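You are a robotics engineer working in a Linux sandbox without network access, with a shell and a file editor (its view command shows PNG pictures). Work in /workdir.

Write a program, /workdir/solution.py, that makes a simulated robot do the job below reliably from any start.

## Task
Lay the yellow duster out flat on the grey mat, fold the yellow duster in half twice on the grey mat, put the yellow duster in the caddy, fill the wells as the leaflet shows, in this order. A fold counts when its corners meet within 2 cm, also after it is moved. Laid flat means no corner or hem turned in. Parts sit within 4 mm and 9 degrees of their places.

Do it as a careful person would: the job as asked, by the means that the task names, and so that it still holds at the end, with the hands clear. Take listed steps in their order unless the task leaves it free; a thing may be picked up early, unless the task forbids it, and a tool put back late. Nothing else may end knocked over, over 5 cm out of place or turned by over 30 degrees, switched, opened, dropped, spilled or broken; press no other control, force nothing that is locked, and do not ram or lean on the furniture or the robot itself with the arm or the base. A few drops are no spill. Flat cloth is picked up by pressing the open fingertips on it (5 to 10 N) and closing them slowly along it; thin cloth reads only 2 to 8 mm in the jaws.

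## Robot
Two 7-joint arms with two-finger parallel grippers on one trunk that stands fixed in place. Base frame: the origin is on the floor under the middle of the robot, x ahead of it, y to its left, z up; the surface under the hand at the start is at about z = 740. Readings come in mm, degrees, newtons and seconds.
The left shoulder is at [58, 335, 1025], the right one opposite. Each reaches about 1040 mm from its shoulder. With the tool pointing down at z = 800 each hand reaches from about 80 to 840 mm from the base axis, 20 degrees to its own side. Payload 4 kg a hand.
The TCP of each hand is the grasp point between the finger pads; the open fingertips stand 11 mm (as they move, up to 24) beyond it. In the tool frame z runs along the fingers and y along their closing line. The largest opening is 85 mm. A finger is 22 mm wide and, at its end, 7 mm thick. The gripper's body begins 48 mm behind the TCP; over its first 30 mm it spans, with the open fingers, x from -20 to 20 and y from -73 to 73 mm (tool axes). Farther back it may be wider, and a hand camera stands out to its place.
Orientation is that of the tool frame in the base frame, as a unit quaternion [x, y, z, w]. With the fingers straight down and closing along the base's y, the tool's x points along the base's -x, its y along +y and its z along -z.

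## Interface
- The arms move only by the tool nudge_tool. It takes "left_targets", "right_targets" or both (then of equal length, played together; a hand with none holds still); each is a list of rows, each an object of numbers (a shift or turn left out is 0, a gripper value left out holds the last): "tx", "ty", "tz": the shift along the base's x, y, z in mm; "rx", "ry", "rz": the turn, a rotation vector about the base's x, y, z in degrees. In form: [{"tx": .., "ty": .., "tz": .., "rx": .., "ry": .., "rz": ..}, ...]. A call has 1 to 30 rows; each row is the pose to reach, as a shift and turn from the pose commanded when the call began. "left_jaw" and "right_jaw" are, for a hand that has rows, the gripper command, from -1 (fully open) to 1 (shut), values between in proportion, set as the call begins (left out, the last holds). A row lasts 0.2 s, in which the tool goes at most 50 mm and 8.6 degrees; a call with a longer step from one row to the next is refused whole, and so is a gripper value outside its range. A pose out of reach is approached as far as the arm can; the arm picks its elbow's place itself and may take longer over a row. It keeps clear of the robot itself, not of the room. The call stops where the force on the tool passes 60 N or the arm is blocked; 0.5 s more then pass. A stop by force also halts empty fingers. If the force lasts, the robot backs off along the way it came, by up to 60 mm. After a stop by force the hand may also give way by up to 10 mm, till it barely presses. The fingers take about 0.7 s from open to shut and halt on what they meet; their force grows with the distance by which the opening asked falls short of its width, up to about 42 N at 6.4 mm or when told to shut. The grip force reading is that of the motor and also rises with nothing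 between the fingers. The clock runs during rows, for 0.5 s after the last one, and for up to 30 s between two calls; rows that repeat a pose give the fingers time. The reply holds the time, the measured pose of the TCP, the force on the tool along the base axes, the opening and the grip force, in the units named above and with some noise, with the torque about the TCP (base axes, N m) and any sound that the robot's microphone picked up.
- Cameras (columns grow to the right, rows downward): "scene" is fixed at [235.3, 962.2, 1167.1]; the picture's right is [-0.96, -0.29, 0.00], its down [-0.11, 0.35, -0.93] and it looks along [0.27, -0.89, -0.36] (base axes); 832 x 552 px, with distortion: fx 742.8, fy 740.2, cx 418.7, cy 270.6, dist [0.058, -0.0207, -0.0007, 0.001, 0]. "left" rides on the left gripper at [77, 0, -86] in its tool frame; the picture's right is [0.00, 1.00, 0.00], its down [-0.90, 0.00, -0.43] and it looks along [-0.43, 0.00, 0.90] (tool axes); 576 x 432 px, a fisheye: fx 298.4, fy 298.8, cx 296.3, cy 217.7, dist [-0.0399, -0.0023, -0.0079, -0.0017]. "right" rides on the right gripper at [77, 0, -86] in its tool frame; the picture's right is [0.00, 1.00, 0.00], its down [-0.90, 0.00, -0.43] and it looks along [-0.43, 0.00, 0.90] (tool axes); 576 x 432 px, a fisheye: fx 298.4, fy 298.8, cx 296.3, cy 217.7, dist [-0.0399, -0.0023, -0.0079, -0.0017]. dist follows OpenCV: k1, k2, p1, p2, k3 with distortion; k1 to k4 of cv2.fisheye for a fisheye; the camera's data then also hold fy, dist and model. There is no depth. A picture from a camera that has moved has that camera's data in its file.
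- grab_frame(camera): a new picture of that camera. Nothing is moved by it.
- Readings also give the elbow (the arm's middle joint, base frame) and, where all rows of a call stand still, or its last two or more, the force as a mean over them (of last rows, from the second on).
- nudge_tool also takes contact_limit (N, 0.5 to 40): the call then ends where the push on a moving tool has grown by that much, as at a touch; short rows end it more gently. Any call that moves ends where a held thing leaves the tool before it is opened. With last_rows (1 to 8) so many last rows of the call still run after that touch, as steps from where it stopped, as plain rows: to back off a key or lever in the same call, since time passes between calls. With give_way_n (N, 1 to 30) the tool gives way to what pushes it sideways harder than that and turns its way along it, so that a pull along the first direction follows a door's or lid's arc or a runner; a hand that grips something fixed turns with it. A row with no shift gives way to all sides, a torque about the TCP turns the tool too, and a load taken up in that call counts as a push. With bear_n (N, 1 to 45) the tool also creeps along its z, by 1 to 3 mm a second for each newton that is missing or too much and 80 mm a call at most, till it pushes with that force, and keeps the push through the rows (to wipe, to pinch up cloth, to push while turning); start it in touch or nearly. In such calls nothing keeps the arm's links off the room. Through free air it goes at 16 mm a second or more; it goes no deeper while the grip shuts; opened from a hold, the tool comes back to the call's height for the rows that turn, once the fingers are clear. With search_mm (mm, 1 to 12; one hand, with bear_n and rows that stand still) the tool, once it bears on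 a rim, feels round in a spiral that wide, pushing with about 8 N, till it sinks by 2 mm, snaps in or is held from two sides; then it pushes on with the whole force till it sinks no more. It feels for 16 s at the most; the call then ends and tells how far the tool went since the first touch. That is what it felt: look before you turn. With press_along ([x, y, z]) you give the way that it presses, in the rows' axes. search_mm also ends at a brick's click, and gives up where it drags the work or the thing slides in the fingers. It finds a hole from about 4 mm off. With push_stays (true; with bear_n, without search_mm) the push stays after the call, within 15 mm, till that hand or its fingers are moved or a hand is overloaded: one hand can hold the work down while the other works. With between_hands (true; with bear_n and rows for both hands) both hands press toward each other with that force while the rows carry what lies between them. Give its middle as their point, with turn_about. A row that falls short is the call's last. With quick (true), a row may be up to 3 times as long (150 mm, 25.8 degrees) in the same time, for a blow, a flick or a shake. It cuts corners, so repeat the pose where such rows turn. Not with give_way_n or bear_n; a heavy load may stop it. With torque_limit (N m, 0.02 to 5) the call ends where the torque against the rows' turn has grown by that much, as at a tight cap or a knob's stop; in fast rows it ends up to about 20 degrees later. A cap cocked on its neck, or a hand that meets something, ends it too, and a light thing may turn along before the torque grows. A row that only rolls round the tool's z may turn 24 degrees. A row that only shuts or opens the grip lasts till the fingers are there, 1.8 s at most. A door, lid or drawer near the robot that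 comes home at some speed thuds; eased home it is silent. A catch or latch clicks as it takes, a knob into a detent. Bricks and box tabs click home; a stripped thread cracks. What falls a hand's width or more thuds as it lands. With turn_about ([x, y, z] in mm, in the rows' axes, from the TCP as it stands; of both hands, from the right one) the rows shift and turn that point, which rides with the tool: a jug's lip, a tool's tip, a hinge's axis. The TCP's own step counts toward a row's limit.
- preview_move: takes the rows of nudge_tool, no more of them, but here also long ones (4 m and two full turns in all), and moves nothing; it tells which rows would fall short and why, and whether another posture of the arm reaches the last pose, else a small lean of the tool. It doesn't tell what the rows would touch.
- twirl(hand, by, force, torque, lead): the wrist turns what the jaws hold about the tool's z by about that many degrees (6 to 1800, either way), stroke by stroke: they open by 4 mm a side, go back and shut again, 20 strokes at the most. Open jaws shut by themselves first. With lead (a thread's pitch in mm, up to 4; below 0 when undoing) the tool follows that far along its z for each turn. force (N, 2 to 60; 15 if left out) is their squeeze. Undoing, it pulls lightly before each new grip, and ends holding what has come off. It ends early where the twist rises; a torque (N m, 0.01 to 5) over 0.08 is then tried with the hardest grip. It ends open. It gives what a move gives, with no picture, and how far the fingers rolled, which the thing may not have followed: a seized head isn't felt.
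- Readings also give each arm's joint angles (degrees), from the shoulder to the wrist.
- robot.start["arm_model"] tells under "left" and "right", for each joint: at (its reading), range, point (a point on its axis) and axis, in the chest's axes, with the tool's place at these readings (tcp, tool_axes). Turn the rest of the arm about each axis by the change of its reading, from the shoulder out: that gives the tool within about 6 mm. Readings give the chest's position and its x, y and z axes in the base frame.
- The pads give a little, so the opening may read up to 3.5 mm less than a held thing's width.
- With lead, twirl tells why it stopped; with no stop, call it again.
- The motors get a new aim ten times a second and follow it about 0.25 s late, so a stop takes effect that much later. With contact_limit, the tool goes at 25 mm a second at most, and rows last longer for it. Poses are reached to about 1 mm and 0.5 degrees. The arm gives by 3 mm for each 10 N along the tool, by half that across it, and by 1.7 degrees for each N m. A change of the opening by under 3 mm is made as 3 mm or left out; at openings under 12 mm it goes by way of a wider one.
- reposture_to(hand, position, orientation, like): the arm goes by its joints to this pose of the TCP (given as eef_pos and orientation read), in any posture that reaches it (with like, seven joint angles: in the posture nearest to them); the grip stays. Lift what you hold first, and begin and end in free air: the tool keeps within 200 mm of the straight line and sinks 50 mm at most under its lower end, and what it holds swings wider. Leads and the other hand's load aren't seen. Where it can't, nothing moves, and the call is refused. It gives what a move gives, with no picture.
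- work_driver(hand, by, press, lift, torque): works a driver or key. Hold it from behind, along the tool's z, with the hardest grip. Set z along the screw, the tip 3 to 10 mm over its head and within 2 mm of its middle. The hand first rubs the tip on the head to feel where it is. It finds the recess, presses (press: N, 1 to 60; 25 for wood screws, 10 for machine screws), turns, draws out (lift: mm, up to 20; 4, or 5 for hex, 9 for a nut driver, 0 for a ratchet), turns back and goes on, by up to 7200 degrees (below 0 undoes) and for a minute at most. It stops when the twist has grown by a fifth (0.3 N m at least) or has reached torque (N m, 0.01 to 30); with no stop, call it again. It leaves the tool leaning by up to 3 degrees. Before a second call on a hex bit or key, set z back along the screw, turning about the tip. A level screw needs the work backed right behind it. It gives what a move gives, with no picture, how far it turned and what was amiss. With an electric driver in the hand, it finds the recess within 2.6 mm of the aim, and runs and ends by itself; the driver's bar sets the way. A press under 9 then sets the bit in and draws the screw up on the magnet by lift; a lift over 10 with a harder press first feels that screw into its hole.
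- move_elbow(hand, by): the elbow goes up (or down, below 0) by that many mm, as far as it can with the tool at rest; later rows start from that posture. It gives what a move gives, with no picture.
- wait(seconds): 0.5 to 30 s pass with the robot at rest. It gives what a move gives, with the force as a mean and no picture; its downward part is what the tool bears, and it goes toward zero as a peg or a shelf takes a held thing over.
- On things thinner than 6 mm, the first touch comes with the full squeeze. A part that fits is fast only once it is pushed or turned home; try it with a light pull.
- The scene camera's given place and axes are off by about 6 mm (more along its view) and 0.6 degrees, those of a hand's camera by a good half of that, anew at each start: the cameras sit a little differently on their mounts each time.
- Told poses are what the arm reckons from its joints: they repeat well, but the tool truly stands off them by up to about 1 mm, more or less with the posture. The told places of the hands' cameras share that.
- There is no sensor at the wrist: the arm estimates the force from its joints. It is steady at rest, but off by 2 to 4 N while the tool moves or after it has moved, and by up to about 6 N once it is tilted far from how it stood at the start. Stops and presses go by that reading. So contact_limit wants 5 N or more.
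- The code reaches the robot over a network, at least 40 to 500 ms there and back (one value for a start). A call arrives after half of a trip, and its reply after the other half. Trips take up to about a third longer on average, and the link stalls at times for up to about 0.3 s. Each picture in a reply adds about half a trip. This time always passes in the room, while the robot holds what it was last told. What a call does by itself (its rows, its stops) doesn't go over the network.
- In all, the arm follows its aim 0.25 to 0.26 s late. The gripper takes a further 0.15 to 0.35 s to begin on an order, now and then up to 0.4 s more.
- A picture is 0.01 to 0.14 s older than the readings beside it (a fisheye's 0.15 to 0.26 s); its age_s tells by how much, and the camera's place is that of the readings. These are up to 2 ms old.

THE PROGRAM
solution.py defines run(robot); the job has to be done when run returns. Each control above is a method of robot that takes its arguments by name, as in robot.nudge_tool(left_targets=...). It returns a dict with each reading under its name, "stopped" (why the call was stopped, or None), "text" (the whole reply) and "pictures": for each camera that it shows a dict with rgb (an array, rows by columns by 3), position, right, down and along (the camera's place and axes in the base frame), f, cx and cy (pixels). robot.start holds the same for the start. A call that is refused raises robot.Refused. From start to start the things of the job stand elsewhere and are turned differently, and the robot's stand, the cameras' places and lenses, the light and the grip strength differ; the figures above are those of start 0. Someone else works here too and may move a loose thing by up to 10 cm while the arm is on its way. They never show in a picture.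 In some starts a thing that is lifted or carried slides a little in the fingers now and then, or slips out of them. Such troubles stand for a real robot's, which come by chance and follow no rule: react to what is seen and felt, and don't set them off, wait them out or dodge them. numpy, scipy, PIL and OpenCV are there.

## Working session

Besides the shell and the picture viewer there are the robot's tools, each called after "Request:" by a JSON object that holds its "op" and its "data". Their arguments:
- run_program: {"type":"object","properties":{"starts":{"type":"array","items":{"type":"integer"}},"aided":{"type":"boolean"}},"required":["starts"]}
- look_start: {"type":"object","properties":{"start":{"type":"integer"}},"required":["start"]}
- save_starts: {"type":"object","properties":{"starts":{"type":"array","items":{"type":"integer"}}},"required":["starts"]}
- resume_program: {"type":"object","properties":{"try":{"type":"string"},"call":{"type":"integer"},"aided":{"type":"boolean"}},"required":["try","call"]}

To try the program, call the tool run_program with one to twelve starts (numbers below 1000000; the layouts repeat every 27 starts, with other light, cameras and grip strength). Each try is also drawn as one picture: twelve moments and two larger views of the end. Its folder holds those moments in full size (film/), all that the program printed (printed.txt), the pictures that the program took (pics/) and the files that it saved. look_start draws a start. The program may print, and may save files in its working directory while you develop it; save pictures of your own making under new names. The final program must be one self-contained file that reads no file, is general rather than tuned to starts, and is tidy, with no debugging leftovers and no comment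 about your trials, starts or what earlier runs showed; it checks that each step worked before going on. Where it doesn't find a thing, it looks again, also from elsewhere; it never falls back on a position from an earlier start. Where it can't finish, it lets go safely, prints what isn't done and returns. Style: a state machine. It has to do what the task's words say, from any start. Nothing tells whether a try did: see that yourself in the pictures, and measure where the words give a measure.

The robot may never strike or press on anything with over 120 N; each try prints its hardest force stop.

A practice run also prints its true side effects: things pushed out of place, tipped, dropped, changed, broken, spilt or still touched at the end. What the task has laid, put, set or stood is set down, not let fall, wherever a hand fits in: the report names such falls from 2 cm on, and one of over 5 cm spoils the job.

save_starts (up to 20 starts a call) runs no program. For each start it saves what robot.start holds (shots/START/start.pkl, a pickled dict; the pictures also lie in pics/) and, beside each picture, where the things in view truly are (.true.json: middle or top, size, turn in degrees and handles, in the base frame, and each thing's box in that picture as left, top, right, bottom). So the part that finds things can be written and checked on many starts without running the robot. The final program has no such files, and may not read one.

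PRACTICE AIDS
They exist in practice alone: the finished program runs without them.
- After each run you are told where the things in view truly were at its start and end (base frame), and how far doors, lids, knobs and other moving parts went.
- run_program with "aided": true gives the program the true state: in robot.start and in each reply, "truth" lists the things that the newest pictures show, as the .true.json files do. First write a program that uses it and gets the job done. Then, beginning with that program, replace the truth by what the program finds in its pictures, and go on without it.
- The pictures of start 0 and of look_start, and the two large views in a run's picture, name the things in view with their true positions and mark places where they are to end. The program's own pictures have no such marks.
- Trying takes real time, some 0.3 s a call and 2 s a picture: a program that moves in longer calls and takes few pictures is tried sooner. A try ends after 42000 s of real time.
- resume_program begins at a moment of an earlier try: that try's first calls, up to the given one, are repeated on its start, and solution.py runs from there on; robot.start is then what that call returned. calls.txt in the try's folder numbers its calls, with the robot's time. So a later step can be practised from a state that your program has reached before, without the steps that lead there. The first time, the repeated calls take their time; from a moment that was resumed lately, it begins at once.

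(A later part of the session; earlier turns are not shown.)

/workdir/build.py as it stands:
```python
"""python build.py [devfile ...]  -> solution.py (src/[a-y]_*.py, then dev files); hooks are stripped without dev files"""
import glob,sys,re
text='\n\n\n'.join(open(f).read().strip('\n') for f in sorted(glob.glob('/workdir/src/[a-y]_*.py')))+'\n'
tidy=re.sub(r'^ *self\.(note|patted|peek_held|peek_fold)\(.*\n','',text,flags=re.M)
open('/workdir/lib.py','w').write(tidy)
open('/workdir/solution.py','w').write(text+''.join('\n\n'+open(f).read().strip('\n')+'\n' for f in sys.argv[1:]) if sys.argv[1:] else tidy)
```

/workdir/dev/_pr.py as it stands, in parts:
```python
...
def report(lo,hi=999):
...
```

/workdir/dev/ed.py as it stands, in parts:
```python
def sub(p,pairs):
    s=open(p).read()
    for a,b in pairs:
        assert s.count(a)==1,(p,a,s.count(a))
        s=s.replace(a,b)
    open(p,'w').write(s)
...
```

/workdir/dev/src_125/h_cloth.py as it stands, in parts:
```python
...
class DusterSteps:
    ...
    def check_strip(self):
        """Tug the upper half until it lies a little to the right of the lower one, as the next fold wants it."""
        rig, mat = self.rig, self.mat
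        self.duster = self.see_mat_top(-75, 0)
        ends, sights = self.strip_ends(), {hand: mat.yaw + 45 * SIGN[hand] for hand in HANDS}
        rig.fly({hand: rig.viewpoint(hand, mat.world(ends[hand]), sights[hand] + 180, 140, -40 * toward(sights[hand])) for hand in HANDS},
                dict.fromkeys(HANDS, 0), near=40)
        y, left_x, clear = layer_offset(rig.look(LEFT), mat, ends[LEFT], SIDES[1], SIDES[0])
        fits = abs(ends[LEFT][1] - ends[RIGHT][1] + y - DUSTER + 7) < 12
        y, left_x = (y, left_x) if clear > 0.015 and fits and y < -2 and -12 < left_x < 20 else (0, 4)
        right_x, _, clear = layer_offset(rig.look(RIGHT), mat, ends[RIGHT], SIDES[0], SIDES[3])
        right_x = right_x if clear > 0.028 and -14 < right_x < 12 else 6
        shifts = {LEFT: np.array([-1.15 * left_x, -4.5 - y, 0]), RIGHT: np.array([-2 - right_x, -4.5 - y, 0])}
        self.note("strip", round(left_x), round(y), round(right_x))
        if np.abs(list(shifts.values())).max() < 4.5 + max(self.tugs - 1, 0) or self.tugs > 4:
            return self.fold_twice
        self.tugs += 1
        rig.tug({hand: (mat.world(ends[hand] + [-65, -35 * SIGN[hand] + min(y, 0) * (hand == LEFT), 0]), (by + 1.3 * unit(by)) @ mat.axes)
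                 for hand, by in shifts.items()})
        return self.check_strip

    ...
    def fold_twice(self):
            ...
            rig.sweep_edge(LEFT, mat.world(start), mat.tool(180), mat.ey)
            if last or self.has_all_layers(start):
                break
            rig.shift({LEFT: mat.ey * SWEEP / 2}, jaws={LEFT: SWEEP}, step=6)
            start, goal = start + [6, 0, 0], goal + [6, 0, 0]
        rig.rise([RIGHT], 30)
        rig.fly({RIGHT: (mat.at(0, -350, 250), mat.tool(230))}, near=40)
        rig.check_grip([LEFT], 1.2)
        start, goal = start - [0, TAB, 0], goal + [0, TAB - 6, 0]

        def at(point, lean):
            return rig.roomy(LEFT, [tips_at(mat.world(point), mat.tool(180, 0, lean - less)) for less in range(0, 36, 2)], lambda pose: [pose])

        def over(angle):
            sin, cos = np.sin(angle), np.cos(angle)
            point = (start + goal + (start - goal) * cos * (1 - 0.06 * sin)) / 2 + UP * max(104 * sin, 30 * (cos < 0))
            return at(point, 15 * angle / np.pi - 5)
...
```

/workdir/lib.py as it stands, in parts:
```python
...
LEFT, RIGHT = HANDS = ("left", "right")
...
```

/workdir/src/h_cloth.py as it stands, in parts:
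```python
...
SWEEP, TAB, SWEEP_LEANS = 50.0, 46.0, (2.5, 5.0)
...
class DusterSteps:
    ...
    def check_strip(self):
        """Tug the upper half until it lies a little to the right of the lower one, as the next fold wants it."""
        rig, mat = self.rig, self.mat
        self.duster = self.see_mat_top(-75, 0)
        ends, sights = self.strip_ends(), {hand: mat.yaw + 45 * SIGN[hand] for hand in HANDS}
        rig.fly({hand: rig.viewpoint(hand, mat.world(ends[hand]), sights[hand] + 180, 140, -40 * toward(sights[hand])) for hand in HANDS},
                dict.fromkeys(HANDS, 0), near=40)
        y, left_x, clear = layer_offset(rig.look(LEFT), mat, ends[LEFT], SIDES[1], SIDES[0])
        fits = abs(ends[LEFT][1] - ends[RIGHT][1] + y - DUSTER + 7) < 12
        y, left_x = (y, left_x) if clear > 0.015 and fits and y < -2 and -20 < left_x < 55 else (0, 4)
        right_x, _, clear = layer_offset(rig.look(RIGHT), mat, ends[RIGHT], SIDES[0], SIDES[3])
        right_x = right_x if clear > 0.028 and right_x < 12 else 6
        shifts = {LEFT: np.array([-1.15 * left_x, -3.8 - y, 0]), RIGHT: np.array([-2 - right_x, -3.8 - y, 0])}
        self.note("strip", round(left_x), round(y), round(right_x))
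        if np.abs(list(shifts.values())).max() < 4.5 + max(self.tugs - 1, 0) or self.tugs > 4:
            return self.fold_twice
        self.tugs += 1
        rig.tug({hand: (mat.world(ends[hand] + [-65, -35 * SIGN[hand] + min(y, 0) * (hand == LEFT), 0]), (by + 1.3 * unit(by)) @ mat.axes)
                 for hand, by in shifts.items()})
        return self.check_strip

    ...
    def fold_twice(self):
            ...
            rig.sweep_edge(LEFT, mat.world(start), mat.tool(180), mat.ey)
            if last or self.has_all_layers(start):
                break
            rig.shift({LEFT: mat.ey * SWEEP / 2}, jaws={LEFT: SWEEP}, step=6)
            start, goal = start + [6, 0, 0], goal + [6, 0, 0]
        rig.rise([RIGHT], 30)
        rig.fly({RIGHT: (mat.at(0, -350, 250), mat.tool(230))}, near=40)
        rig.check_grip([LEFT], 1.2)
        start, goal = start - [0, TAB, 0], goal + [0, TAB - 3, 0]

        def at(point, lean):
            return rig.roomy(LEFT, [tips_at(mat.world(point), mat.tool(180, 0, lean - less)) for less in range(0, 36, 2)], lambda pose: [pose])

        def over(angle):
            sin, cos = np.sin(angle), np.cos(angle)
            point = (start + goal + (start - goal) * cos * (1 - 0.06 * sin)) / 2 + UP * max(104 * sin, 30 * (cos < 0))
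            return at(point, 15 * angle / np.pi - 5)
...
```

```bash
cd /workdir && cp -r src dev/src_129 && python - <<'E'
exec(open('dev/ed.py').read())
sub('src/h_cloth.py',[("-1.15 * left_x, -3.8 - y, 0]), RIGHT: np.array([-2 - right_x, -3.8 - y, 0])}","-1.15 * left_x, -4.5 - y, 0]), RIGHT: np.array([-2 - right_x, -4.5 - y, 0])}"),
("goal + [0, TAB - 3, 0]","goal + [0, TAB - 6, 0]")])
E
python build.py dev/log.py dev/x9.py && cat dev/x9.py && cat dev/_pr.py && cat dev/_pk.py && cat dev/log.py
```

```text
MOST_SETBACKS=2
_rec=Job.recovery
Job.recovery=lambda self: None if self.folds==2 else _rec(self)
Job.find_bottles=lambda self: None
Job.finish=lambda self: None
Job.patted=lambda self: None
exec(open('dev/_pk.py').read())
def report(lo,hi=999):
  for r in runs(lo,hi):
    s=r['st']; o=[r['d'][5:].replace('start',''),'lays %d str %d tugs %d'%(len(s.get('lay_flat',[])),len(s.get('stretch',[])),len(s.get('check_strip',[]))-1)]
    if 'fold_twice' in s: b=s['fold_twice'][-1]; o+=['strip %d,%d %d,%d'%(*(b[0]-b[3])[:2],*(b[1]-b[2])[:2]),r['grips']]
    if 'released' in s: o+=['| rel',rel(s['released'][0]),'z%d'%s['released'][0][2,2]]
    if 'smooth_packet' in s: o+=['| fold',rel(s['smooth_packet'][0])]
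    if 'stow' in s: o+=['| pat',rel(s['stow'][0]),'(%d)'%gap(s['stow'][0]),r.get('scoop'),r['slid']]
    if 'check_stowed' in s: o+=['| in',' > '.join('%s z%d (%d)'%(rel(c),c[2,2]-c[3,2],gap(c)) for c in s['check_stowed'][:3])]
    print(*o)
import glob,re,ast,itertools,numpy as np,sys
def corners(l):
    m=re.search(r'\[\[.*?\]\]',l); return np.array(ast.literal_eval(m.group(0))) if m else None
def gap(c): return max(np.linalg.norm(a-b) for a,b in itertools.combinations(c,2))
def parse(d):
    out=dict(d=d,grips=[],slid=[],st={}); state=None
    for l in open(d+'/log.txt'):
        if l.startswith('##'):
            state=l.split()[1]; c=corners(l)
            if c is not None: out['st'].setdefault(state,[]).append(c)
        elif l.startswith('#> grip') and state=='fold_twice': out['grips'].append(float(l.split()[2]))
        elif l.startswith('#> grip') and state=='stow': out['scoop']=float(l.split()[2])
        elif l.startswith('#> slid'): out['slid'].append(int(l.split()[2]))
        elif l.startswith('#> packet'): out.setdefault('packet',[]).append(l[10:].strip())
    return out
def runs(lo,hi=999):
    return [parse(d) for d in sorted(glob.glob('runs/*_start*'),key=lambda d:int(d[5:].split('_')[0])) if lo<=int(d[5:].split('_')[0])<=hi and glob.glob(d+'/log.txt')]
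def rel(c): return ' '.join('%d,%d'%tuple((c[k]-c[3])[:2]) for k in (0,1,2))
# dev logging
import pickle, functools, os
LOG=open('log.txt','w'); TRUTH={}; VIEWS=[]
def log(*a): print(*a,file=LOG,flush=True)
def note(r):
    for t in r.get('truth') or []: TRUTH[t['name']+('_top' if 'top' in t else '')]=t
class Spy:
    def __init__(s,robot): s.r=robot; s.start=robot.start; s.Refused=robot.Refused; s.n=0; note(robot.start)
    def __getattr__(s,name):
        def f(**k):
            r=getattr(s.r,name)(**k); s.n+=1; note(r)
            if name=='grab_frame': log(s.n,'look',k['camera'],rel())
            elif name!='preview_move':
                hs=[h for h in HANDS if h+'_targets' in k or k.get('hand')==h]
                log(s.n,name[:5],'t%.0f'%r['time'],*['%s p%s F%s w%.1f g%.0f q%s'%(h[0],np.round(r[h+'_eef_pos']).astype(int).tolist(),np.round(r[h+'_wrist_force']).astype(int).tolist(),r[h+'_width'],r[h+'_grip_force'],np.round(r[h+'_joint angles']).astype(int).tolist()) for h in hs],r['stopped'] or '',r.get('sound') or '')
            return r
        return f
BOT={}
def rel():
    if JOB and JOB.caddy:
        out=[]
        for k,t in TRUTH.items():
            if ('paint' in k or 'glue' in k or k=='caddy') and 'shirt' not in k:
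                now=[*t['centre'],t['tilt'],t['yaw'] if k=='caddy' else 0]
                if k not in BOT or np.abs(np.subtract(now,BOT[k])).max()>1: BOT[k]=now; out.append('%s%s'%(k[:3],[int(x) for x in now]))
        if JOB.bottles or JOB.filled: return ' '.join(out)
    if 'yellow duster' not in TRUTH or 'grey mat' not in TRUTH: return ''
    t=TRUTH['grey mat']; m=JOB.mat if JOB and JOB.mat else Frame([*t['centre'][:2],744],wrap(t['yaw']+90)); d=TRUTH['yellow duster']
    return '%s top %d open %.2f'%(np.round(m.local(d['own_corners'])).astype(int).tolist(),d['top_z']-744,d['lies_open'])
JOB=None
log(os.getcwd()); np.set_printoptions(suppress=True,linewidth=200)
Job.note=lambda self,*a: log('#>',*a)
Job.patted=lambda self: (self.rig.look(RIGHT), log('## patted',rel()))
Job.peek_fold=lambda self: (self.rig.look(LEFT), log('## released',rel()))
def peek_held(self):
    self.rig.look(LEFT); b=self.in_hand(); log('#> inhand',self.rig.robot.n,b.kind.name,b.guess.round(4).tolist())
Job.peek_held=peek_held
def traced(f):
    @functools.wraps(f)
    def g(self,*a,**k):
        log('##',f.__name__,self.rig.robot.n,rel())
        pickle.dump(dict(state=f.__name__,cameras={h:(c.mount,c.gains) for h,c in self.rig.cameras.items()},mat=self.mat and (self.mat.origin,self.mat.yaw)),open('state.pkl','wb'))
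        try: return f(self,*a,**k)
        except Setback as e: log('!!',f.__name__,e); raise
    return g
for name in 'survey find_duster clear_corners lay_flat check_flat stretch fold_once check_strip fold_twice untuck smooth_packet recover_duster look_around stow check_stowed find_bottles fetch set_aside insert check_wells finish recover_bottle'.split():
    if hasattr(Job,name): setattr(Job,name,traced(getattr(Job,name)))
_view=Rig.view
def view(self,hand,picture):
    p=dict(picture); p['rgb']=cv2.imencode('.png',p['rgb'])[1]
    pickle.dump(dict(hand=hand,picture=p,pose=self.pose(hand),opening=self.opening(hand),truth=dict(TRUTH),mount=self.cameras[hand].mount,gains=self.cameras[hand].gains),open('view%03d%s.pkl'%(self.robot.n,hand[0]),'wb'))
    return _view(self,hand,picture)
Rig.view=view
def run(robot):
    global JOB
    JOB=Job(Spy(robot)); JOB.run(); log('## end',JOB.rig.robot.n,rel())
```

Request:
{"op": "run_program", "data": {"starts": [770,771,772,773,774,775,776,777,778,779,780,781], "aided": true}}

```text
start 770: the program ran to its end; ended at 395 s after 203 calls; force stops 0; side effects: none; picture: runs/130_start770/film.png
truly, at the start (base frame, mm): yellow duster middle [827.0, -426.0, 741.0], its own corners [[1011.0, -545.0, 741.0], [949.0, -252.0, 742.0], [651.0, -309.0, 741.0], [714.0, -597.0, 732.0]], 100% lying open; grey mat top [641.0, -110.0, 744.0], turned -87.0 degrees; caddy top [577.0, 206.0, 746.0], turned -90.0 degrees; caddy middle [626.0, 206.0, 755.0], turned -90.0 degrees; silver paint bottle middle [556.0, 329.0, 773.0], turned 21.0 degrees; gold paint bottle middle [720.0, 382.0, 783.0], turned -38.0 degrees; black paint bottle middle [487.0, 478.0, 783.0], turned 78.0 degrees; white glue bottle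 middle [847.0, 419.0, 757.0], turned 83.0 degrees; red paint dauber middle [684.0, 515.0, 751.0], turned 179.0 degrees; blue paint dauber middle [531.0, 432.0, 776.0], turned -104.0 degrees; green paint dauber middle [641.0, 515.0, 751.0], turned 1.0 degrees; orange paint dauber middle [612.0, 366.0, 776.0], turned -115.0 degrees; grey mat middle [641.0, -110.0, 742.0], turned -87.0 degrees
truly, at the end (base frame, mm): yellow duster middle [580.0, 200.0, 750.0], its own corners [[661.0, 142.0, 747.0], [650.0, 121.0, 747.0], [657.0, 136.0, 754.0], [651.0, 140.0, 747.0]], 27% lying open; grey mat top [641.0, -110.0, 744.0], turned -87.0 degrees; caddy top [577.0, 206.0, 746.0], turned -90.0 degrees; caddy middle [626.0, 206.0, 755.0], turned -90.0 degrees; silver paint bottle middle [556.0, 329.0, 774.0], turned 20.0 degrees; gold paint bottle middle [720.0, 382.0, 783.0], turned -38.0 degrees; black paint bottle middle [487.0, 478.0, 783.0], turned 78.0 degrees; white glue bottle middle [847.0, 419.0, 757.0], turned 83.0 degrees; red paint dauber middle [684.0, 515.0, 751.0], turned 179.0 degrees; blue paint dauber middle [531.0, 432.0, 776.0], turned -104.0 degrees; green paint dauber middle [641.0, 515.0, 751.0], turned 1.0 degrees; orange paint dauber middle [612.0, 366.0, 776.0], turned -115.0 degrees; bottle board middle [630.0, 420.0, 743.0], turned -90.0 degrees; caddy leaflet middle [976.0, 243.0, 873.0], turned -97.0 degrees; grey mat middle [641.0, -110.0, 742.0], turned -87.0 degrees

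start 771: the program ran to its end; ended at 745 s after 330 calls; force stops 0; side effects: none; picture: runs/130_start771/film.png
truly, at the start (base frame, mm): yellow duster middle [539.0, -368.0, 741.0], its own corners [[748.0, -438.0, 741.0], [611.0, -168.0, 745.0], [339.0, -302.0, 741.0], [476.0, -543.0, 709.0]], 100% lying open; grey mat top [432.0, -71.0, 744.0], turned -90.0 degrees; caddy top [392.0, 263.0, 746.0], turned -91.0 degrees; caddy middle [441.0, 262.0, 755.0], turned -91.0 degrees; silver paint bottle middle [409.0, 580.0, 755.0], turned -2.0 degrees; gold paint bottle middle [552.0, 576.0, 755.0], turned -5.0 degrees; black paint bottle middle [471.0, 589.0, 755.0], turned 178.0 degrees; white glue bottle middle [524.0, 471.0, 792.0], turned -59.0 degrees; red paint dauber middle [610.0, 406.0, 751.0], turned 89.0 degrees; blue paint dauber middle [447.0, 476.0, 776.0], turned -124.0 degrees; green paint dauber middle [341.0, 441.0, 776.0], turned 83.0 degrees; orange paint dauber middle [302.0, 582.0, 751.0], turned -178.0 degrees; grey mat middle [432.0, -71.0, 742.0], turned -90.0 degrees; bottle board middle [430.0, 470.0, 743.0], turned -90.0 degrees; caddy leaflet middle [761.0, 240.0, 873.0], turned -87.0 degrees
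truly, at the end (base frame, mm): yellow duster middle [392.0, 266.0, 749.0], its own corners [[461.0, 187.0, 751.0], [463.0, 193.0, 750.0], [460.0, 195.0, 757.0], [454.0, 193.0, 749.0]], 26% lying open; grey mat top [432.0, -72.0, 744.0], turned -90.0 degrees; caddy top [392.0, 263.0, 746.0], turned -91.0 degrees; caddy middle [441.0, 262.0, 755.0], turned -91.0 degrees; silver paint bottle middle [409.0, 580.0, 755.0], turned -2.0 degrees; gold paint bottle middle [552.0, 576.0, 755.0], turned -5.0 degrees; black paint bottle middle [471.0, 589.0, 755.0], turned 178.0 degrees; white glue bottle middle [524.0, 471.0, 792.0], turned -59.0 degrees; red paint dauber middle [610.0, 406.0, 751.0], turned 89.0 degrees; blue paint dauber middle [447.0, 476.0, 776.0], turned -124.0 degrees; green paint dauber middle [341.0, 441.0, 776.0], turned 83.0 degrees; orange paint dauber middle [302.0, 582.0, 751.0], turned -178.0 degrees; bottle board middle [430.0, 470.0, 743.0], turned -90.0 degrees; caddy leaflet middle [761.0, 240.0, 873.0], turned -87.0 degrees; grey mat middle [432.0, -72.0, 742.0], turned -90.0 degrees

start 772: the program ran to its end; ended at 406 s after 188 calls; force stops 0; side effects: none; picture: runs/130_start772/film.png
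truly, at the start (base frame, mm): yellow duster middle [748.0, -341.0, 741.0], its own corners [[927.0, -468.0, 741.0], [874.0, -170.0, 742.0], [576.0, -224.0, 741.0], [636.0, -499.0, 765.0]], 100% lying open; grey mat top [533.0, -19.0, 744.0], turned -92.0 degrees; caddy top [503.0, 311.0, 746.0], turned -91.0 degrees; caddy middle [552.0, 310.0, 755.0], turned -91.0 degrees; silver paint bottle middle [565.0, 488.0, 783.0], turned -90.0 degrees; gold paint bottle middle [420.0, 543.0, 783.0], turned -97.0 degrees; black paint bottle middle [724.0, 488.0, 755.0], turned -90.0 degrees; white glue bottle middle [438.0, 489.0, 792.0], turned -126.0 degrees; red paint dauber middle [587.0, 552.0, 776.0], turned -175.0 degrees; blue paint dauber middle [709.0, 578.0, 751.0], turned 90.0 degrees; green paint dauber middle [372.0, 499.0, 770.0], turned 180.0 degrees; orange paint dauber middle [508.0, 615.0, 751.0], turned 179.0 degrees; grey mat middle [533.0, -19.0, 742.0], turned -92.0 degrees; bottle board middle [530.0, 520.0, 743.0], turned -90.0 degrees
truly, at the end (base frame, mm): yellow duster middle [506.0, 313.0, 751.0], its own corners [[573.0, 213.0, 747.0], [568.0, 277.0, 756.0], [530.0, 398.0, 764.0], [568.0, 241.0, 747.0]], 29% lying open; grey mat top [533.0, -19.0, 744.0], turned -92.0 degrees; caddy top [503.0, 311.0, 746.0], turned -91.0 degrees; caddy middle [552.0, 310.0, 755.0], turned -91.0 degrees; silver paint bottle middle [565.0, 488.0, 783.0], turned -90.0 degrees; gold paint bottle middle [420.0, 543.0, 783.0], turned -97.0 degrees; black paint bottle middle [724.0, 488.0, 755.0], turned -90.0 degrees; white glue bottle middle [438.0, 489.0, 792.0], turned -126.0 degrees; red paint dauber middle [587.0, 552.0, 776.0], turned -175.0 degrees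; blue paint dauber middle [709.0, 578.0, 751.0], turned 90.0 degrees; green paint dauber middle [372.0, 499.0, 770.0], turned 180.0 degrees; orange paint dauber middle [508.0, 615.0, 751.0], turned 179.0 degrees; bottle board middle [530.0, 520.0, 743.0], turned -90.0 degrees; caddy leaflet middle [873.0, 272.0, 873.0], turned -79.0 degrees; grey mat middle [533.0, -19.0, 742.0], turned -92.0 degrees
check_stowed: the duster does not lie folded in the caddy

start 773: the program ran to its end; ended at 368 s after 184 calls; force stops 0; side effects: none; picture: runs/130_start773/film.png
truly, at the start (base frame, mm): yellow duster middle [662.0, -500.0, 741.0], its own corners [[869.0, -579.0, 741.0], [741.0, -304.0, 742.0], [465.0, -428.0, 741.0], [604.0, -600.0, 746.0]], 100% lying open; grey mat top [495.0, -170.0, 744.0], turned -88.0 degrees; caddy top [431.0, 170.0, 746.0], turned -90.0 degrees; caddy middle [480.0, 170.0, 755.0], turned -90.0 degrees; silver paint bottle middle [516.0, 360.0, 783.0], turned -82.0 degrees; gold paint bottle middle [576.0, 432.0, 783.0], turned -82.0 degrees; black paint bottle middle [488.0, 415.0, 783.0], turned 65.0 degrees; white glue bottle middle [672.0, 373.0, 757.0], turned -59.0 degrees; red paint dauber middle [415.0, 364.0, 776.0], turned -47.0 degrees; blue paint dauber middle [368.0, 405.0, 776.0], turned -82.0 degrees; green paint dauber middle [338.0, 359.0, 776.0], turned -118.0 degrees; orange paint dauber middle [382.0, 318.0, 776.0], turned -78.0 degrees; grey mat middle [495.0, -170.0, 742.0], turned -88.0 degrees; bottle board middle [477.0, 387.0, 743.0], turned -82.0 degrees; caddy leaflet middle [803.0, 181.0, 873.0], turned -88.0 degrees
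truly, at the end (base frame, mm): yellow duster middle [427.0, 177.0, 750.0], its own corners [[495.0, 100.0, 748.0], [490.0, 99.0, 748.0], [497.0, 104.0, 754.0], [490.0, 105.0, 747.0]], 26% lying open; grey mat top [496.0, -170.0, 744.0], turned -88.0 degrees; caddy top [431.0, 170.0, 746.0], turned -90.0 degrees; caddy middle [480.0, 170.0, 755.0], turned -90.0 degrees; silver paint bottle middle [516.0, 360.0, 783.0], turned -82.0 degrees; gold paint bottle middle [576.0, 432.0, 783.0], turned -82.0 degrees; black paint bottle middle [488.0, 415.0, 783.0], turned 65.0 degrees; white glue bottle middle [672.0, 373.0, 757.0], turned -59.0 degrees; red paint dauber middle [415.0, 364.0, 776.0], turned -47.0 degrees; blue paint dauber middle [368.0, 405.0, 776.0], turned -82.0 degrees; green paint dauber middle [338.0, 359.0, 776.0], turned -118.0 degrees; orange paint dauber middle [382.0, 318.0, 776.0], turned -78.0 degrees; bottle board middle [477.0, 387.0, 743.0], turned -82.0 degrees; caddy leaflet middle [803.0, 181.0, 873.0], turned -88.0 degrees; grey mat middle [496.0, -170.0, 742.0], turned -88.0 degrees

start 774: the program ran to its end; ended at 348 s after 194 calls; force stops 0; side effects: none; picture: runs/130_start774/film.png
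truly, at the start (base frame, mm): yellow duster middle [759.0, -410.0, 741.0], its own corners [[964.0, -493.0, 741.0], [844.0, -215.0, 742.0], [564.0, -330.0, 741.0], [687.0, -599.0, 760.0]], 100% lying open; grey mat top [533.0, -101.0, 744.0], turned -90.0 degrees; caddy top [504.0, 211.0, 746.0], turned -87.0 degrees; caddy middle [553.0, 214.0, 755.0], turned -87.0 degrees; silver paint bottle middle [551.0, 393.0, 783.0], turned -1.0 degrees; gold paint bottle middle [638.0, 469.0, 783.0], turned 8.0 degrees; black paint bottle middle [491.0, 468.0, 783.0], turned 94.0 degrees; white glue bottle middle [620.0, 376.0, 792.0], turned -90.0 degrees; red paint dauber middle [536.0, 447.0, 776.0], turned -110.0 degrees; blue paint dauber middle [431.0, 436.0, 776.0], turned -72.0 degrees; green paint dauber middle [697.0, 368.0, 751.0], turned 93.0 degrees; orange paint dauber middle [379.0, 495.0, 770.0], turned -16.0 degrees; bottle board middle [515.0, 409.0, 743.0], turned -90.0 degrees; grey mat middle [533.0, -101.0, 742.0], turned -90.0 degrees; caddy leaflet middle [853.0, 270.0, 873.0], turned -92.0 degrees
truly, at the end (base frame, mm): yellow duster middle [503.0, 218.0, 749.0], its own corners [[578.0, 142.0, 747.0], [571.0, 145.0, 749.0], [573.0, 149.0, 755.0], [571.0, 149.0, 747.0]], 26% lying open; grey mat top [533.0, -101.0, 744.0], turned -90.0 degrees; caddy top [504.0, 211.0, 746.0], turned -87.0 degrees; caddy middle [553.0, 214.0, 755.0], turned -87.0 degrees; silver paint bottle middle [551.0, 393.0, 783.0], turned -1.0 degrees; gold paint bottle middle [638.0, 469.0, 783.0], turned 8.0 degrees; black paint bottle middle [491.0, 468.0, 783.0], turned 94.0 degrees; white glue bottle middle [620.0, 376.0, 792.0], turned -90.0 degrees; red paint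 dauber middle [536.0, 447.0, 776.0], turned -110.0 degrees; blue paint dauber middle [431.0, 436.0, 776.0], turned -72.0 degrees; green paint dauber middle [697.0, 368.0, 751.0], turned 93.0 degrees; orange paint dauber middle [379.0, 495.0, 770.0], turned -16.0 degrees; bottle board middle [515.0, 409.0, 743.0], turned -90.0 degrees; caddy leaflet middle [853.0, 270.0, 873.0], turned -92.0 degrees; grey mat middle [533.0, -101.0, 742.0], turned -90.0 degrees

start 775: the program ran to its end; ended at 380 s after 195 calls; force stops 0; side effects: none; picture: runs/130_start775/film.png
truly, at the start (base frame, mm): yellow duster middle [697.0, -361.0, 740.0], its own corners [[893.0, -460.0, 741.0], [796.0, -174.0, 742.0], [508.0, -271.0, 741.0], [620.0, -461.0, 753.0]], 99% lying open; grey mat top [545.0, -10.0, 744.0], turned -91.0 degrees; caddy top [478.0, 308.0, 746.0], turned -91.0 degrees; caddy middle [527.0, 307.0, 755.0], turned -91.0 degrees; silver paint bottle middle [575.0, 460.0, 783.0], turned -141.0 degrees; gold paint bottle middle [688.0, 628.0, 755.0], turned -18.0 degrees; black paint bottle middle [490.0, 525.0, 783.0], turned 73.0 degrees; white glue bottle middle [737.0, 480.0, 757.0], turned 94.0 degrees; red paint dauber middle [538.0, 434.0, 751.0], turned 64.0 degrees; blue paint dauber middle [425.0, 527.0, 776.0], turned -22.0 degrees; green paint dauber middle [632.0, 546.0, 776.0], turned -180.0 degrees; orange paint dauber middle [345.0, 501.0, 751.0], turned -89.0 degrees; bottle board middle [530.0, 520.0, 743.0], turned -90.0 degrees; grey mat middle [545.0, -10.0, 742.0], turned -91.0 degrees
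truly, at the end (base frame, mm): yellow duster middle [477.0, 313.0, 749.0], its own corners [[543.0, 230.0, 747.0], [546.0, 235.0, 748.0], [543.0, 240.0, 756.0], [540.0, 238.0, 747.0]], 27% lying open; grey mat top [545.0, -10.0, 744.0], turned -91.0 degrees; caddy top [478.0, 308.0, 746.0], turned -91.0 degrees; caddy middle [527.0, 307.0, 755.0], turned -91.0 degrees; silver paint bottle middle [575.0, 460.0, 783.0], turned -141.0 degrees; gold paint bottle middle [688.0, 628.0, 755.0], turned -18.0 degrees; black paint bottle middle [490.0, 525.0, 783.0], turned 73.0 degrees; white glue bottle middle [737.0, 480.0, 757.0], turned 94.0 degrees; red paint dauber middle [538.0, 434.0, 751.0], turned 64.0 degrees; blue paint dauber middle [425.0, 527.0, 776.0], turned -22.0 degrees; green paint dauber middle [632.0, 546.0, 776.0], turned -180.0 degrees; orange paint dauber middle [345.0, 501.0, 751.0], turned -89.0 degrees; bottle board middle [530.0, 520.0, 743.0], turned -90.0 degrees; caddy leaflet middle [865.0, 366.0, 873.0], turned -96.0 degrees; grey mat middle [545.0, -10.0, 742.0], turned -91.0 degrees

start 776: the program ran to its end; ended at 438 s after 212 calls; force stops 0; side effects: none; picture: runs/130_start776/film.png
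truly, at the start (base frame, mm): yellow duster middle [712.0, -327.0, 741.0], its own corners [[923.0, -394.0, 741.0], [782.0, -126.0, 742.0], [512.0, -264.0, 741.0], [663.0, -499.0, 749.0]], 100% lying open; grey mat top [543.0, 10.0, 744.0], turned -92.0 degrees; caddy top [481.0, 320.0, 746.0], turned -90.0 degrees; caddy middle [530.0, 320.0, 755.0], turned -90.0 degrees; silver paint bottle middle [534.0, 457.0, 783.0], turned 176.0 degrees; gold paint bottle middle [417.0, 489.0, 783.0], turned 33.0 degrees; black paint bottle middle [659.0, 534.0, 783.0], turned -179.0 degrees; white glue bottle middle [492.0, 560.0, 792.0], turned 50.0 degrees; red paint dauber middle [406.0, 540.0, 776.0], turned 17.0 degrees; blue paint dauber middle [545.0, 505.0, 776.0], turned -3.0 degrees; green paint dauber middle [491.0, 435.0, 772.0], turned 12.0 degrees; orange paint dauber middle [651.0, 580.0, 776.0], turned 179.0 degrees; bottle board middle [523.0, 515.0, 743.0], turned -90.0 degrees; grey mat middle [543.0, 10.0, 742.0], turned -92.0 degrees; caddy leaflet middle [873.0, 274.0, 873.0], turned -96.0 degrees
truly, at the end (base frame, mm): yellow duster middle [486.0, 328.0, 750.0], its own corners [[561.0, 259.0, 748.0], [559.0, 251.0, 747.0], [555.0, 251.0, 755.0], [556.0, 268.0, 747.0]], 26% lying open; grey mat top [543.0, 10.0, 744.0], turned -92.0 degrees; caddy top [481.0, 320.0, 746.0], turned -90.0 degrees; caddy middle [530.0, 320.0, 755.0], turned -90.0 degrees; silver paint bottle middle [534.0, 457.0, 783.0], turned 176.0 degrees; gold paint bottle middle [417.0, 489.0, 783.0], turned 33.0 degrees; black paint bottle middle [659.0, 534.0, 783.0], turned -179.0 degrees; white glue bottle middle [492.0, 560.0, 792.0], turned 50.0 degrees; red paint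 dauber middle [406.0, 540.0, 776.0], turned 17.0 degrees; blue paint dauber middle [545.0, 505.0, 776.0], turned -3.0 degrees; green paint dauber middle [491.0, 435.0, 772.0], turned 11.0 degrees; orange paint dauber middle [651.0, 580.0, 776.0], turned 179.0 degrees; bottle board middle [523.0, 515.0, 743.0], turned -90.0 degrees; caddy leaflet middle [873.0, 274.0, 873.0], turned -96.0 degrees; grey mat middle [543.0, 10.0, 742.0], turned -92.0 degrees

start 777: the program ran to its end; ended at 390 s after 205 calls; force stops 0; side effects: none; picture: runs/130_start777/film.png
truly, at the start (base frame, mm): yellow duster middle [807.0, -435.0, 741.0], its own corners [[990.0, -553.0, 741.0], [924.0, -257.0, 742.0], [629.0, -328.0, 741.0], [709.0, -598.0, 719.0]], 100% lying open; grey mat top [588.0, -125.0, 744.0], turned -89.0 degrees; caddy top [518.0, 210.0, 746.0], turned -88.0 degrees; caddy middle [567.0, 211.0, 755.0], turned -88.0 degrees; silver paint bottle middle [618.0, 361.0, 783.0], turned -133.0 degrees; gold paint bottle middle [736.0, 431.0, 777.0], turned 92.0 degrees; black paint bottle middle [607.0, 417.0, 783.0], turned -161.0 degrees; white glue bottle middle [710.0, 378.0, 792.0], turned -159.0 degrees; red paint dauber middle [569.0, 523.0, 751.0], turned 3.0 degrees; blue paint dauber middle [564.0, 462.0, 776.0], turned -2.0 degrees; green paint dauber middle [445.0, 383.0, 776.0], turned 34.0 degrees; orange paint dauber middle [490.0, 330.0, 768.0], turned -102.0 degrees; grey mat middle [588.0, -125.0, 742.0], turned -89.0 degrees; bottle board middle [568.0, 420.0, 743.0], turned -90.0 degrees
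truly, at the end (base frame, mm): yellow duster middle [514.0, 213.0, 749.0], its own corners [[587.0, 138.0, 747.0], [586.0, 140.0, 749.0], [587.0, 146.0, 756.0], [583.0, 143.0, 747.0]], 26% lying open; grey mat top [588.0, -125.0, 744.0], turned -89.0 degrees; caddy top [518.0, 210.0, 746.0], turned -88.0 degrees; caddy middle [567.0, 211.0, 755.0], turned -88.0 degrees; silver paint bottle middle [618.0, 361.0, 783.0], turned -133.0 degrees; gold paint bottle middle [736.0, 431.0, 777.0], turned 92.0 degrees; black paint bottle middle [607.0, 417.0, 783.0], turned -161.0 degrees; white glue bottle middle [710.0, 378.0, 792.0], turned -159.0 degrees; red paint dauber middle [569.0, 523.0, 751.0], turned 3.0 degrees; blue paint dauber middle [564.0, 462.0, 776.0], turned -2.0 degrees; green paint dauber middle [445.0, 383.0, 776.0], turned 34.0 degrees; orange paint dauber middle [490.0, 330.0, 768.0], turned -102.0 degrees; bottle board middle [568.0, 420.0, 743.0], turned -90.0 degrees; grey mat middle [588.0, -125.0, 742.0], turned -89.0 degrees; caddy leaflet middle [917.0, 253.0, 873.0], turned -97.0 degrees

start 778: the program ran to its end; ended at 450 s after 255 calls; force stops 0; side effects: none; picture: runs/130_start778/film.png
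truly, at the start (base frame, mm): yellow duster middle [771.0, -455.0, 740.0], its own corners [[966.0, -560.0, 741.0], [877.0, -271.0, 742.0], [585.0, -356.0, 741.0], [685.0, -599.0, 763.0]], 100% lying open; grey mat top [595.0, -124.0, 744.0], turned -86.0 degrees; caddy top [528.0, 214.0, 746.0], turned -88.0 degrees; caddy middle [577.0, 216.0, 755.0], turned -88.0 degrees; silver paint bottle middle [631.0, 457.0, 783.0], turned 150.0 degrees; gold paint bottle middle [711.0, 435.0, 783.0], turned -167.0 degrees; black paint bottle middle [493.0, 527.0, 755.0], turned 178.0 degrees; white glue bottle middle [606.0, 376.0, 792.0], turned 28.0 degrees; red paint dauber middle [495.0, 362.0, 776.0], turned 30.0 degrees; blue paint dauber middle [698.0, 525.0, 751.0], turned 178.0 degrees; green paint dauber middle [453.0, 441.0, 776.0], turned 150.0 degrees; orange paint dauber middle [720.0, 377.0, 776.0], turned -115.0 degrees; grey mat middle [595.0, -124.0, 742.0], turned -86.0 degrees; bottle board middle [587.0, 419.0, 743.0], turned -88.0 degrees
truly, at the end (base frame, mm): yellow duster middle [522.0, 221.0, 749.0], its own corners [[590.0, 143.0, 748.0], [593.0, 150.0, 748.0], [593.0, 151.0, 756.0], [589.0, 150.0, 747.0]], 27% lying open; grey mat top [595.0, -124.0, 744.0], turned -86.0 degrees; caddy top [528.0, 214.0, 746.0], turned -88.0 degrees; caddy middle [577.0, 216.0, 755.0], turned -88.0 degrees; silver paint bottle middle [631.0, 457.0, 783.0], turned 150.0 degrees; gold paint bottle middle [711.0, 435.0, 783.0], turned -167.0 degrees; black paint bottle middle [493.0, 527.0, 755.0], turned 178.0 degrees; white glue bottle middle [606.0, 376.0, 792.0], turned 28.0 degrees; red paint dauber middle [495.0, 362.0, 776.0], turned 30.0 degrees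; blue paint dauber middle [698.0, 525.0, 751.0], turned 178.0 degrees; green paint dauber middle [453.0, 441.0, 776.0], turned 150.0 degrees; orange paint dauber middle [720.0, 377.0, 776.0], turned -115.0 degrees; bottle board middle [587.0, 419.0, 743.0], turned -88.0 degrees; caddy leaflet middle [917.0, 268.0, 873.0], turned -95.0 degrees; grey mat middle [595.0, -124.0, 742.0], turned -86.0 degrees
fold_once: the crease is not in the duster's middle

start 779: the program ran to its end; ended at 378 s after 183 calls; force stops 0; side effects: none; picture: runs/130_start779/film.png
truly, at the start (base frame, mm): yellow duster middle [632.0, -336.0, 740.0], its own corners [[802.0, -477.0, 741.0], [772.0, -176.0, 742.0], [470.0, -201.0, 741.0], [502.0, -495.0, 728.0]], 100% lying open; grey mat top [445.0, 0.0, 744.0], turned -89.0 degrees; caddy top [367.0, 320.0, 746.0], turned -94.0 degrees; caddy middle [416.0, 316.0, 755.0], turned -94.0 degrees; silver paint bottle middle [545.0, 493.0, 783.0], turned 55.0 degrees; gold paint bottle middle [580.0, 569.0, 783.0], turned 25.0 degrees; black paint bottle middle [492.0, 583.0, 783.0], turned 63.0 degrees; white glue bottle middle [335.0, 591.0, 792.0], turned -34.0 degrees; red paint dauber middle [499.0, 516.0, 776.0], turned -180.0 degrees; blue paint dauber middle [430.0, 622.0, 751.0], turned 176.0 degrees; green paint dauber middle [397.0, 551.0, 776.0], turned 179.0 degrees; orange paint dauber middle [272.0, 530.0, 770.0], turned -174.0 degrees; grey mat middle [445.0, 0.0, 742.0], turned -89.0 degrees; bottle board middle [438.0, 525.0, 743.0], turned -95.0 degrees; caddy leaflet middle [766.0, 309.0, 873.0], turned -94.0 degrees
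truly, at the end (base frame, mm): yellow duster middle [367.0, 323.0, 749.0], its own corners [[428.0, 237.0, 747.0], [434.0, 244.0, 749.0], [434.0, 249.0, 753.0], [426.0, 246.0, 747.0]], 27% lying open; grey mat top [445.0, 0.0, 744.0], turned -89.0 degrees; caddy top [367.0, 320.0, 746.0], turned -94.0 degrees; caddy middle [416.0, 316.0, 755.0], turned -94.0 degrees; silver paint bottle middle [545.0, 493.0, 783.0], turned 55.0 degrees; gold paint bottle middle [580.0, 569.0, 783.0], turned 25.0 degrees; black paint bottle middle [492.0, 583.0, 783.0], turned 63.0 degrees; white glue bottle middle [335.0, 591.0, 792.0], turned -34.0 degrees; red paint dauber middle [499.0, 516.0, 776.0], turned -180.0 degrees; blue paint dauber middle [430.0, 622.0, 751.0], turned 176.0 degrees; green paint dauber middle [397.0, 551.0, 776.0], turned 179.0 degrees; orange paint dauber middle [272.0, 530.0, 770.0], turned -174.0 degrees; bottle board middle [438.0, 525.0, 743.0], turned -95.0 degrees; caddy leaflet middle [766.0, 309.0, 873.0], turned -94.0 degrees; grey mat middle [445.0, 0.0, 742.0], turned -89.0 degrees

start 780: the program ran to its end; ended at 391 s after 208 calls; force stops 0; side effects: none; picture: runs/130_start780/film.png
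truly, at the start (base frame, mm): yellow duster middle [580.0, -333.0, 741.0], its own corners [[796.0, -381.0, 741.0], [632.0, -127.0, 746.0], [374.0, -287.0, 741.0], [536.0, -499.0, 769.0]], 100% lying open; grey mat top [502.0, 1.0, 744.0], turned -89.0 degrees; caddy top [447.0, 313.0, 746.0], turned -92.0 degrees; caddy middle [496.0, 312.0, 755.0], turned -92.0 degrees; silver paint bottle middle [402.0, 532.0, 783.0], turned 97.0 degrees; gold paint bottle middle [596.0, 593.0, 783.0], turned -41.0 degrees; black paint bottle middle [432.0, 487.0, 783.0], turned 25.0 degrees; white glue bottle middle [382.0, 658.0, 757.0], turned -165.0 degrees; red paint dauber middle [590.0, 451.0, 770.0], turned 144.0 degrees; blue paint dauber middle [457.0, 626.0, 751.0], turned 12.0 degrees; green paint dauber middle [504.0, 441.0, 751.0], turned -144.0 degrees; orange paint dauber middle [477.0, 514.0, 776.0], turned 53.0 degrees; bottle board middle [510.0, 541.0, 743.0], turned -78.0 degrees; grey mat middle [502.0, 1.0, 742.0], turned -89.0 degrees
truly, at the end (base frame, mm): yellow duster middle [448.0, 319.0, 749.0], its own corners [[515.0, 235.0, 747.0], [514.0, 238.0, 749.0], [515.0, 248.0, 754.0], [511.0, 247.0, 747.0]], 26% lying open; grey mat top [503.0, 1.0, 744.0], turned -89.0 degrees; caddy top [447.0, 313.0, 746.0], turned -92.0 degrees; caddy middle [496.0, 312.0, 755.0], turned -92.0 degrees; silver paint bottle middle [402.0, 532.0, 783.0], turned 97.0 degrees; gold paint bottle middle [596.0, 593.0, 783.0], turned -41.0 degrees; black paint bottle middle [432.0, 487.0, 783.0], turned 25.0 degrees; white glue bottle middle [382.0, 658.0, 757.0], turned -165.0 degrees; red paint dauber middle [590.0, 451.0, 770.0], turned 144.0 degrees; blue paint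 dauber middle [457.0, 626.0, 751.0], turned 12.0 degrees; green paint dauber middle [504.0, 441.0, 751.0], turned -144.0 degrees; orange paint dauber middle [477.0, 514.0, 776.0], turned 53.0 degrees; bottle board middle [510.0, 541.0, 743.0], turned -78.0 degrees; caddy leaflet middle [816.0, 351.0, 873.0], turned -88.0 degrees; grey mat middle [503.0, 1.0, 742.0], turned -89.0 degrees

start 781: the program ran to its end; ended at 390 s after 205 calls; force stops 0; side effects: none; picture: runs/130_start781/film.png
truly, at the start (base frame, mm): yellow duster middle [707.0, -308.0, 741.0], its own corners [[928.0, -333.0, 741.0], [737.0, -97.0, 743.0], [498.0, -284.0, 741.0], [687.0, -499.0, 765.0]], 100% lying open; grey mat top [545.0, 0.0, 744.0], turned -91.0 degrees; caddy top [473.0, 314.0, 746.0], turned -92.0 degrees; caddy middle [521.0, 312.0, 755.0], turned -92.0 degrees; silver paint bottle middle [568.0, 494.0, 783.0], turned -87.0 degrees; gold paint bottle middle [720.0, 540.0, 755.0], turned 92.0 degrees; black paint bottle middle [570.0, 546.0, 783.0], turned -2.0 degrees; white glue bottle middle [646.0, 474.0, 792.0], turned -123.0 degrees; red paint dauber middle [464.0, 620.0, 751.0], turned -176.0 degrees; blue paint dauber middle [372.0, 488.0, 770.0], turned 78.0 degrees; green paint dauber middle [480.0, 433.0, 768.0], turned 178.0 degrees; orange paint dauber middle [645.0, 626.0, 751.0], turned -176.0 degrees; bottle board middle [531.0, 524.0, 743.0], turned -87.0 degrees; grey mat middle [545.0, 0.0, 742.0], turned -91.0 degrees; caddy leaflet middle [850.0, 280.0, 873.0], turned -89.0 degrees
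truly, at the end (base frame, mm): yellow duster middle [473.0, 317.0, 749.0], its own corners [[541.0, 235.0, 748.0], [541.0, 243.0, 749.0], [539.0, 245.0, 757.0], [536.0, 242.0, 747.0]], 26% lying open; grey mat top [545.0, 0.0, 744.0], turned -91.0 degrees; caddy top [473.0, 314.0, 746.0], turned -92.0 degrees; caddy middle [521.0, 312.0, 755.0], turned -92.0 degrees; silver paint bottle middle [568.0, 494.0, 783.0], turned -87.0 degrees; gold paint bottle middle [720.0, 540.0, 755.0], turned 92.0 degrees; black paint bottle middle [570.0, 546.0, 783.0], turned -2.0 degrees; white glue bottle middle [646.0, 474.0, 792.0], turned -123.0 degrees; red paint dauber middle [464.0, 620.0, 751.0], turned -176.0 degrees; blue paint dauber middle [372.0, 488.0, 770.0], turned 78.0 degrees; green paint dauber middle [477.0, 433.0, 768.0], turned 174.0 degrees; orange paint dauber middle [645.0, 626.0, 751.0], turned -176.0 degrees; bottle board middle [531.0, 524.0, 743.0], turned -87.0 degrees; caddy leaflet middle [850.0, 280.0, 873.0], turned -89.0 degrees; grey mat middle [545.0, 0.0, 742.0], turned -91.0 degrees
```

```bash
cd /workdir && python -c "exec(open('dev/_pr.py').read()); report(130)"; grep "^##\|^#>\|^!!" runs/130_start772/log.txt | tail -22; grep "^##\|^#>\|^!!" runs/130_start770/log.txt | tail -16
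```

```text
130_780 lays 1 str 2 tugs 1 strip -1,-12 1,-6 [4.0] | rel 0,-16 -1,-10 -1,5 z21 | fold 0,-16 -1,-10 -1,5 | pat 0,-19 -1,-15 -1,-4 (19) 1.9 [13, 13] | in 4,-12 3,-7 4,4 z9 (18) > 4,-12 3,-9 4,1 z7 (14)
130_771 lays 2 str 11 tugs 1 strip 4,-12 2,-2 [3.5] | rel 4,-12 5,-6 3,1 z17 | fold 4,-12 5,-6 3,1 | pat 4,-13 5,-8 3,-5 (13) 1.9 [-2, -2] | in 7,-6 8,1 6,5 z10 (13) > 7,-6 9,0 6,2 z8 (10)
130_781 lays 1 str 2 tugs 1 strip 2,-9 0,-1 [3.5] | rel 2,-11 2,-4 1,5 z17 | fold 2,-11 2,-4 1,5 | pat 2,-12 2,-6 0,-2 (15) 2.3 [2, 1] | in 5,-7 5,1 3,6 z13 (17) > 5,-7 5,1 3,3 z10 (13)
130_777 lays 1 str 2 tugs 1 strip -1,-9 -2,-3 [3.4] | rel 0,-11 -5,-21 0,-7 z14 | fold 0,-11 -5,-21 0,-7 | pat 0,-12 -5,-23 -1,-12 (23) 1.9 [2, 2] | in 4,-5 3,-2 5,6 z11 (15) > 4,-5 3,-3 4,3 z9 (12)
130_770 lays 1 str 2 tugs 1 strip 1,-8 -3,-3 [2.8] | rel 2,-8 -20,65 -18,68 z5 | fold 2,-8 -7,-23 -6,-7 | pat 1,-11 -8,-27 -6,-19 (28) 1.5 [22, 32] | in 10,5 -1,-13 6,5 z9 (21) > 10,2 -2,-19 6,-4 z7 (24)
130_779 lays 1 str 2 tugs 1 strip -2,-6 1,-5 [3.6] | rel -1,-12 4,-4 4,5 z9 | fold -1,-12 4,-4 4,5 | pat -1,-12 5,-4 5,2 (16) 2.1 [9, 8] | in 1,-9 8,-1 9,6 z7 (18) > 1,-9 8,-2 8,3 z6 (15)
130_776 lays 1 str 2 tugs 2 strip -2,-10 1,-4 [3.2] | rel 1,-13 -1,-9 -2,-1 z16 | fold 1,-13 4,-18 -3,-21 | pat 1,-14 4,-22 -3,-26 (27) 10.8 [6, 8] | in 5,-9 5,-13 1,-13 z11 (17) > 6,-9 4,-17 0,-17 z8 (18)
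130_772 lays 1 str 2 tugs 1 strip 1,-8 1,-4 [2.3] | rel 3,-11 -7,58 -58,170 z16 | fold 3,-11 -8,59 -58,164 | pat 1,-15 -6,53 -58,164 (189) 2.3 [55] | in 10,-10 -3,62 -50,165 z22 (186) > 6,-28 -1,37 -43,156 z17 (191)
130_773 lays 1 str 2 tugs 1 strip 0,-10 -2,-4 [3.1] | rel 2,-10 -7,-14 2,-1 z13 | fold 2,-10 -7,-14 2,-1 | pat 2,-11 -7,-19 2,-9 (20) 2.3 [0, 1] | in 5,-6 0,-6 7,2 z10 (13) > 5,-5 0,-6 7,-1 z7 (10)
130_778 lays 1 str 4 tugs 1 strip -3,-9 0,-3 [3.3] | rel -2,-11 2,-6 3,0 z16 | fold -2,-11 2,-6 3,0 | pat -3,-11 2,-8 2,-6 (13) 2.4 [1, 2] | in 1,-7 4,1 5,3 z12 (15) > 1,-7 4,0 4,1 z9 (11)
130_775 lays 1 str 2 tugs 1 strip -1,-8 2,-3 [4.1] | rel 0,-12 3,-8 2,5 z21 | fold 0,-12 3,-8 2,5 | pat 0,-13 4,-9 1,-3 (15) 2.2 [8, 6] | in 3,-8 6,-2 3,5 z13 (18) > 3,-8 6,-3 3,2 z9 (13)
130_774 lays 1 str 2 tugs 1 strip 2,-9 0,-4 [3.1] | rel 3,-10 -3,-5 -2,5 z21 | fold 3,-10 -3,-5 -2,4 | pat 3,-11 -4,-11 -2,-6 (11) 1.9 [-1, 3] | in 7,-6 1,-1 2,4 z11 (15) > 7,-7 0,-4 2,0 z8 (11)
#> [297. 299. 297. 299.] [11.  4.  2.  6.] 0.946
## fold_once 64 [[162, -150, 1], [152, 150, 3], [-149, 146, 4], [-139, -151, 1]] top 4 open 1.00
#> crease [ 3. -8.] 2.0 2.0
## check_strip 89 [[8, -150, 1], [-1, 150, 4], [-3, 154, 1], [0, -142, 1]] top 14 open 0.52
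#> strip 0 -7 6
## check_strip 104 [[1, -150, 1], [-2, 150, 4], [-3, 154, 1], [0, -142, 1]] top 13 open 0.53
#> strip 0 -7 0
## fold_twice 114 [[1, -150, 1], [-2, 150, 4], [-3, 154, 1], [0, -142, 1]] top 13 open 0.53
#> grip 2.3 0.0
## released [[3, -153, 1], [-7, -84, 4], [-58, 28, 16], [0, -142, 1]] top 38 open 0.28
## smooth_packet 142 [[3, -153, 1], [-8, -83, 4], [-58, 22, 18], [0, -142, 1]] top 38 open 0.28
#> packet [153. 175.] -4
## stow 157 [[2, -157, 1], [-5, -89, 11], [-57, 22, 17], [1, -142, 1]] top 38 open 0.28
#> packet [154. 177.] -4
#> grip 2.3
## check_stowed 178 [[36, 251, 3], [23, 323, 13], [-24, 426, 25], [26, 261, 3]] top 37 open 0.28
#> stowed [153. 183.] [ 0. 14.  8.] [ 77. 105.]
#> slid 55
## check_stowed 186 [[32, 233, 3], [25, 298, 12], [-17, 417, 20], [26, 261, 3]] top 38 open 0.29
#> stowed [152. 191.] [0. 3. 8.] [79. 96.]
!! check_stowed the duster does not lie folded in the caddy
## end 188 [[32, 233, 3], [25, 297, 12], [-17, 417, 20], [26, 261, 3]] top 38 open 0.29
#> strip 0 -4 0
## fold_twice 127 [[-21, -159, 2], [-30, 140, 3], [-27, 143, 1], [-22, -151, 1]] top 13 open 0.52
#> grip 2.8 0.0
## released [[-19, -159, 1], [-41, -86, 8], [-39, -83, 5], [-21, -151, 1]] top 23 open 0.24
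## smooth_packet 155 [[-19, -159, 2], [-28, -174, 3], [-27, -158, 22], [-21, -151, 1]] top 31 open 0.27
#> packet [154. 162.] 0
## stow 170 [[-20, -162, 1], [-29, -178, 1], [-27, -170, 7], [-21, -151, 1]] top 25 open 0.28
#> packet [155. 162.] -1
#> grip 1.5
## check_stowed 193 [[34, 255, 3], [23, 237, 3], [30, 255, 12], [24, 250, 3]] top 33 open 0.27
#> stowed [151. 163.] [ 3. -4.  8.] [83. 86.]
#> slid 22
## check_stowed 201 [[34, 252, 3], [22, 231, 3], [30, 246, 10], [24, 250, 3]] top 27 open 0.27
#> stowed [154. 165.] [ 3. -8.  8.] [83. 90.]
#> slid 32
## end 203 [[34, 252, 3], [22, 231, 3], [30, 246, 10], [24, 250, 3]] top 27 open 0.27
```

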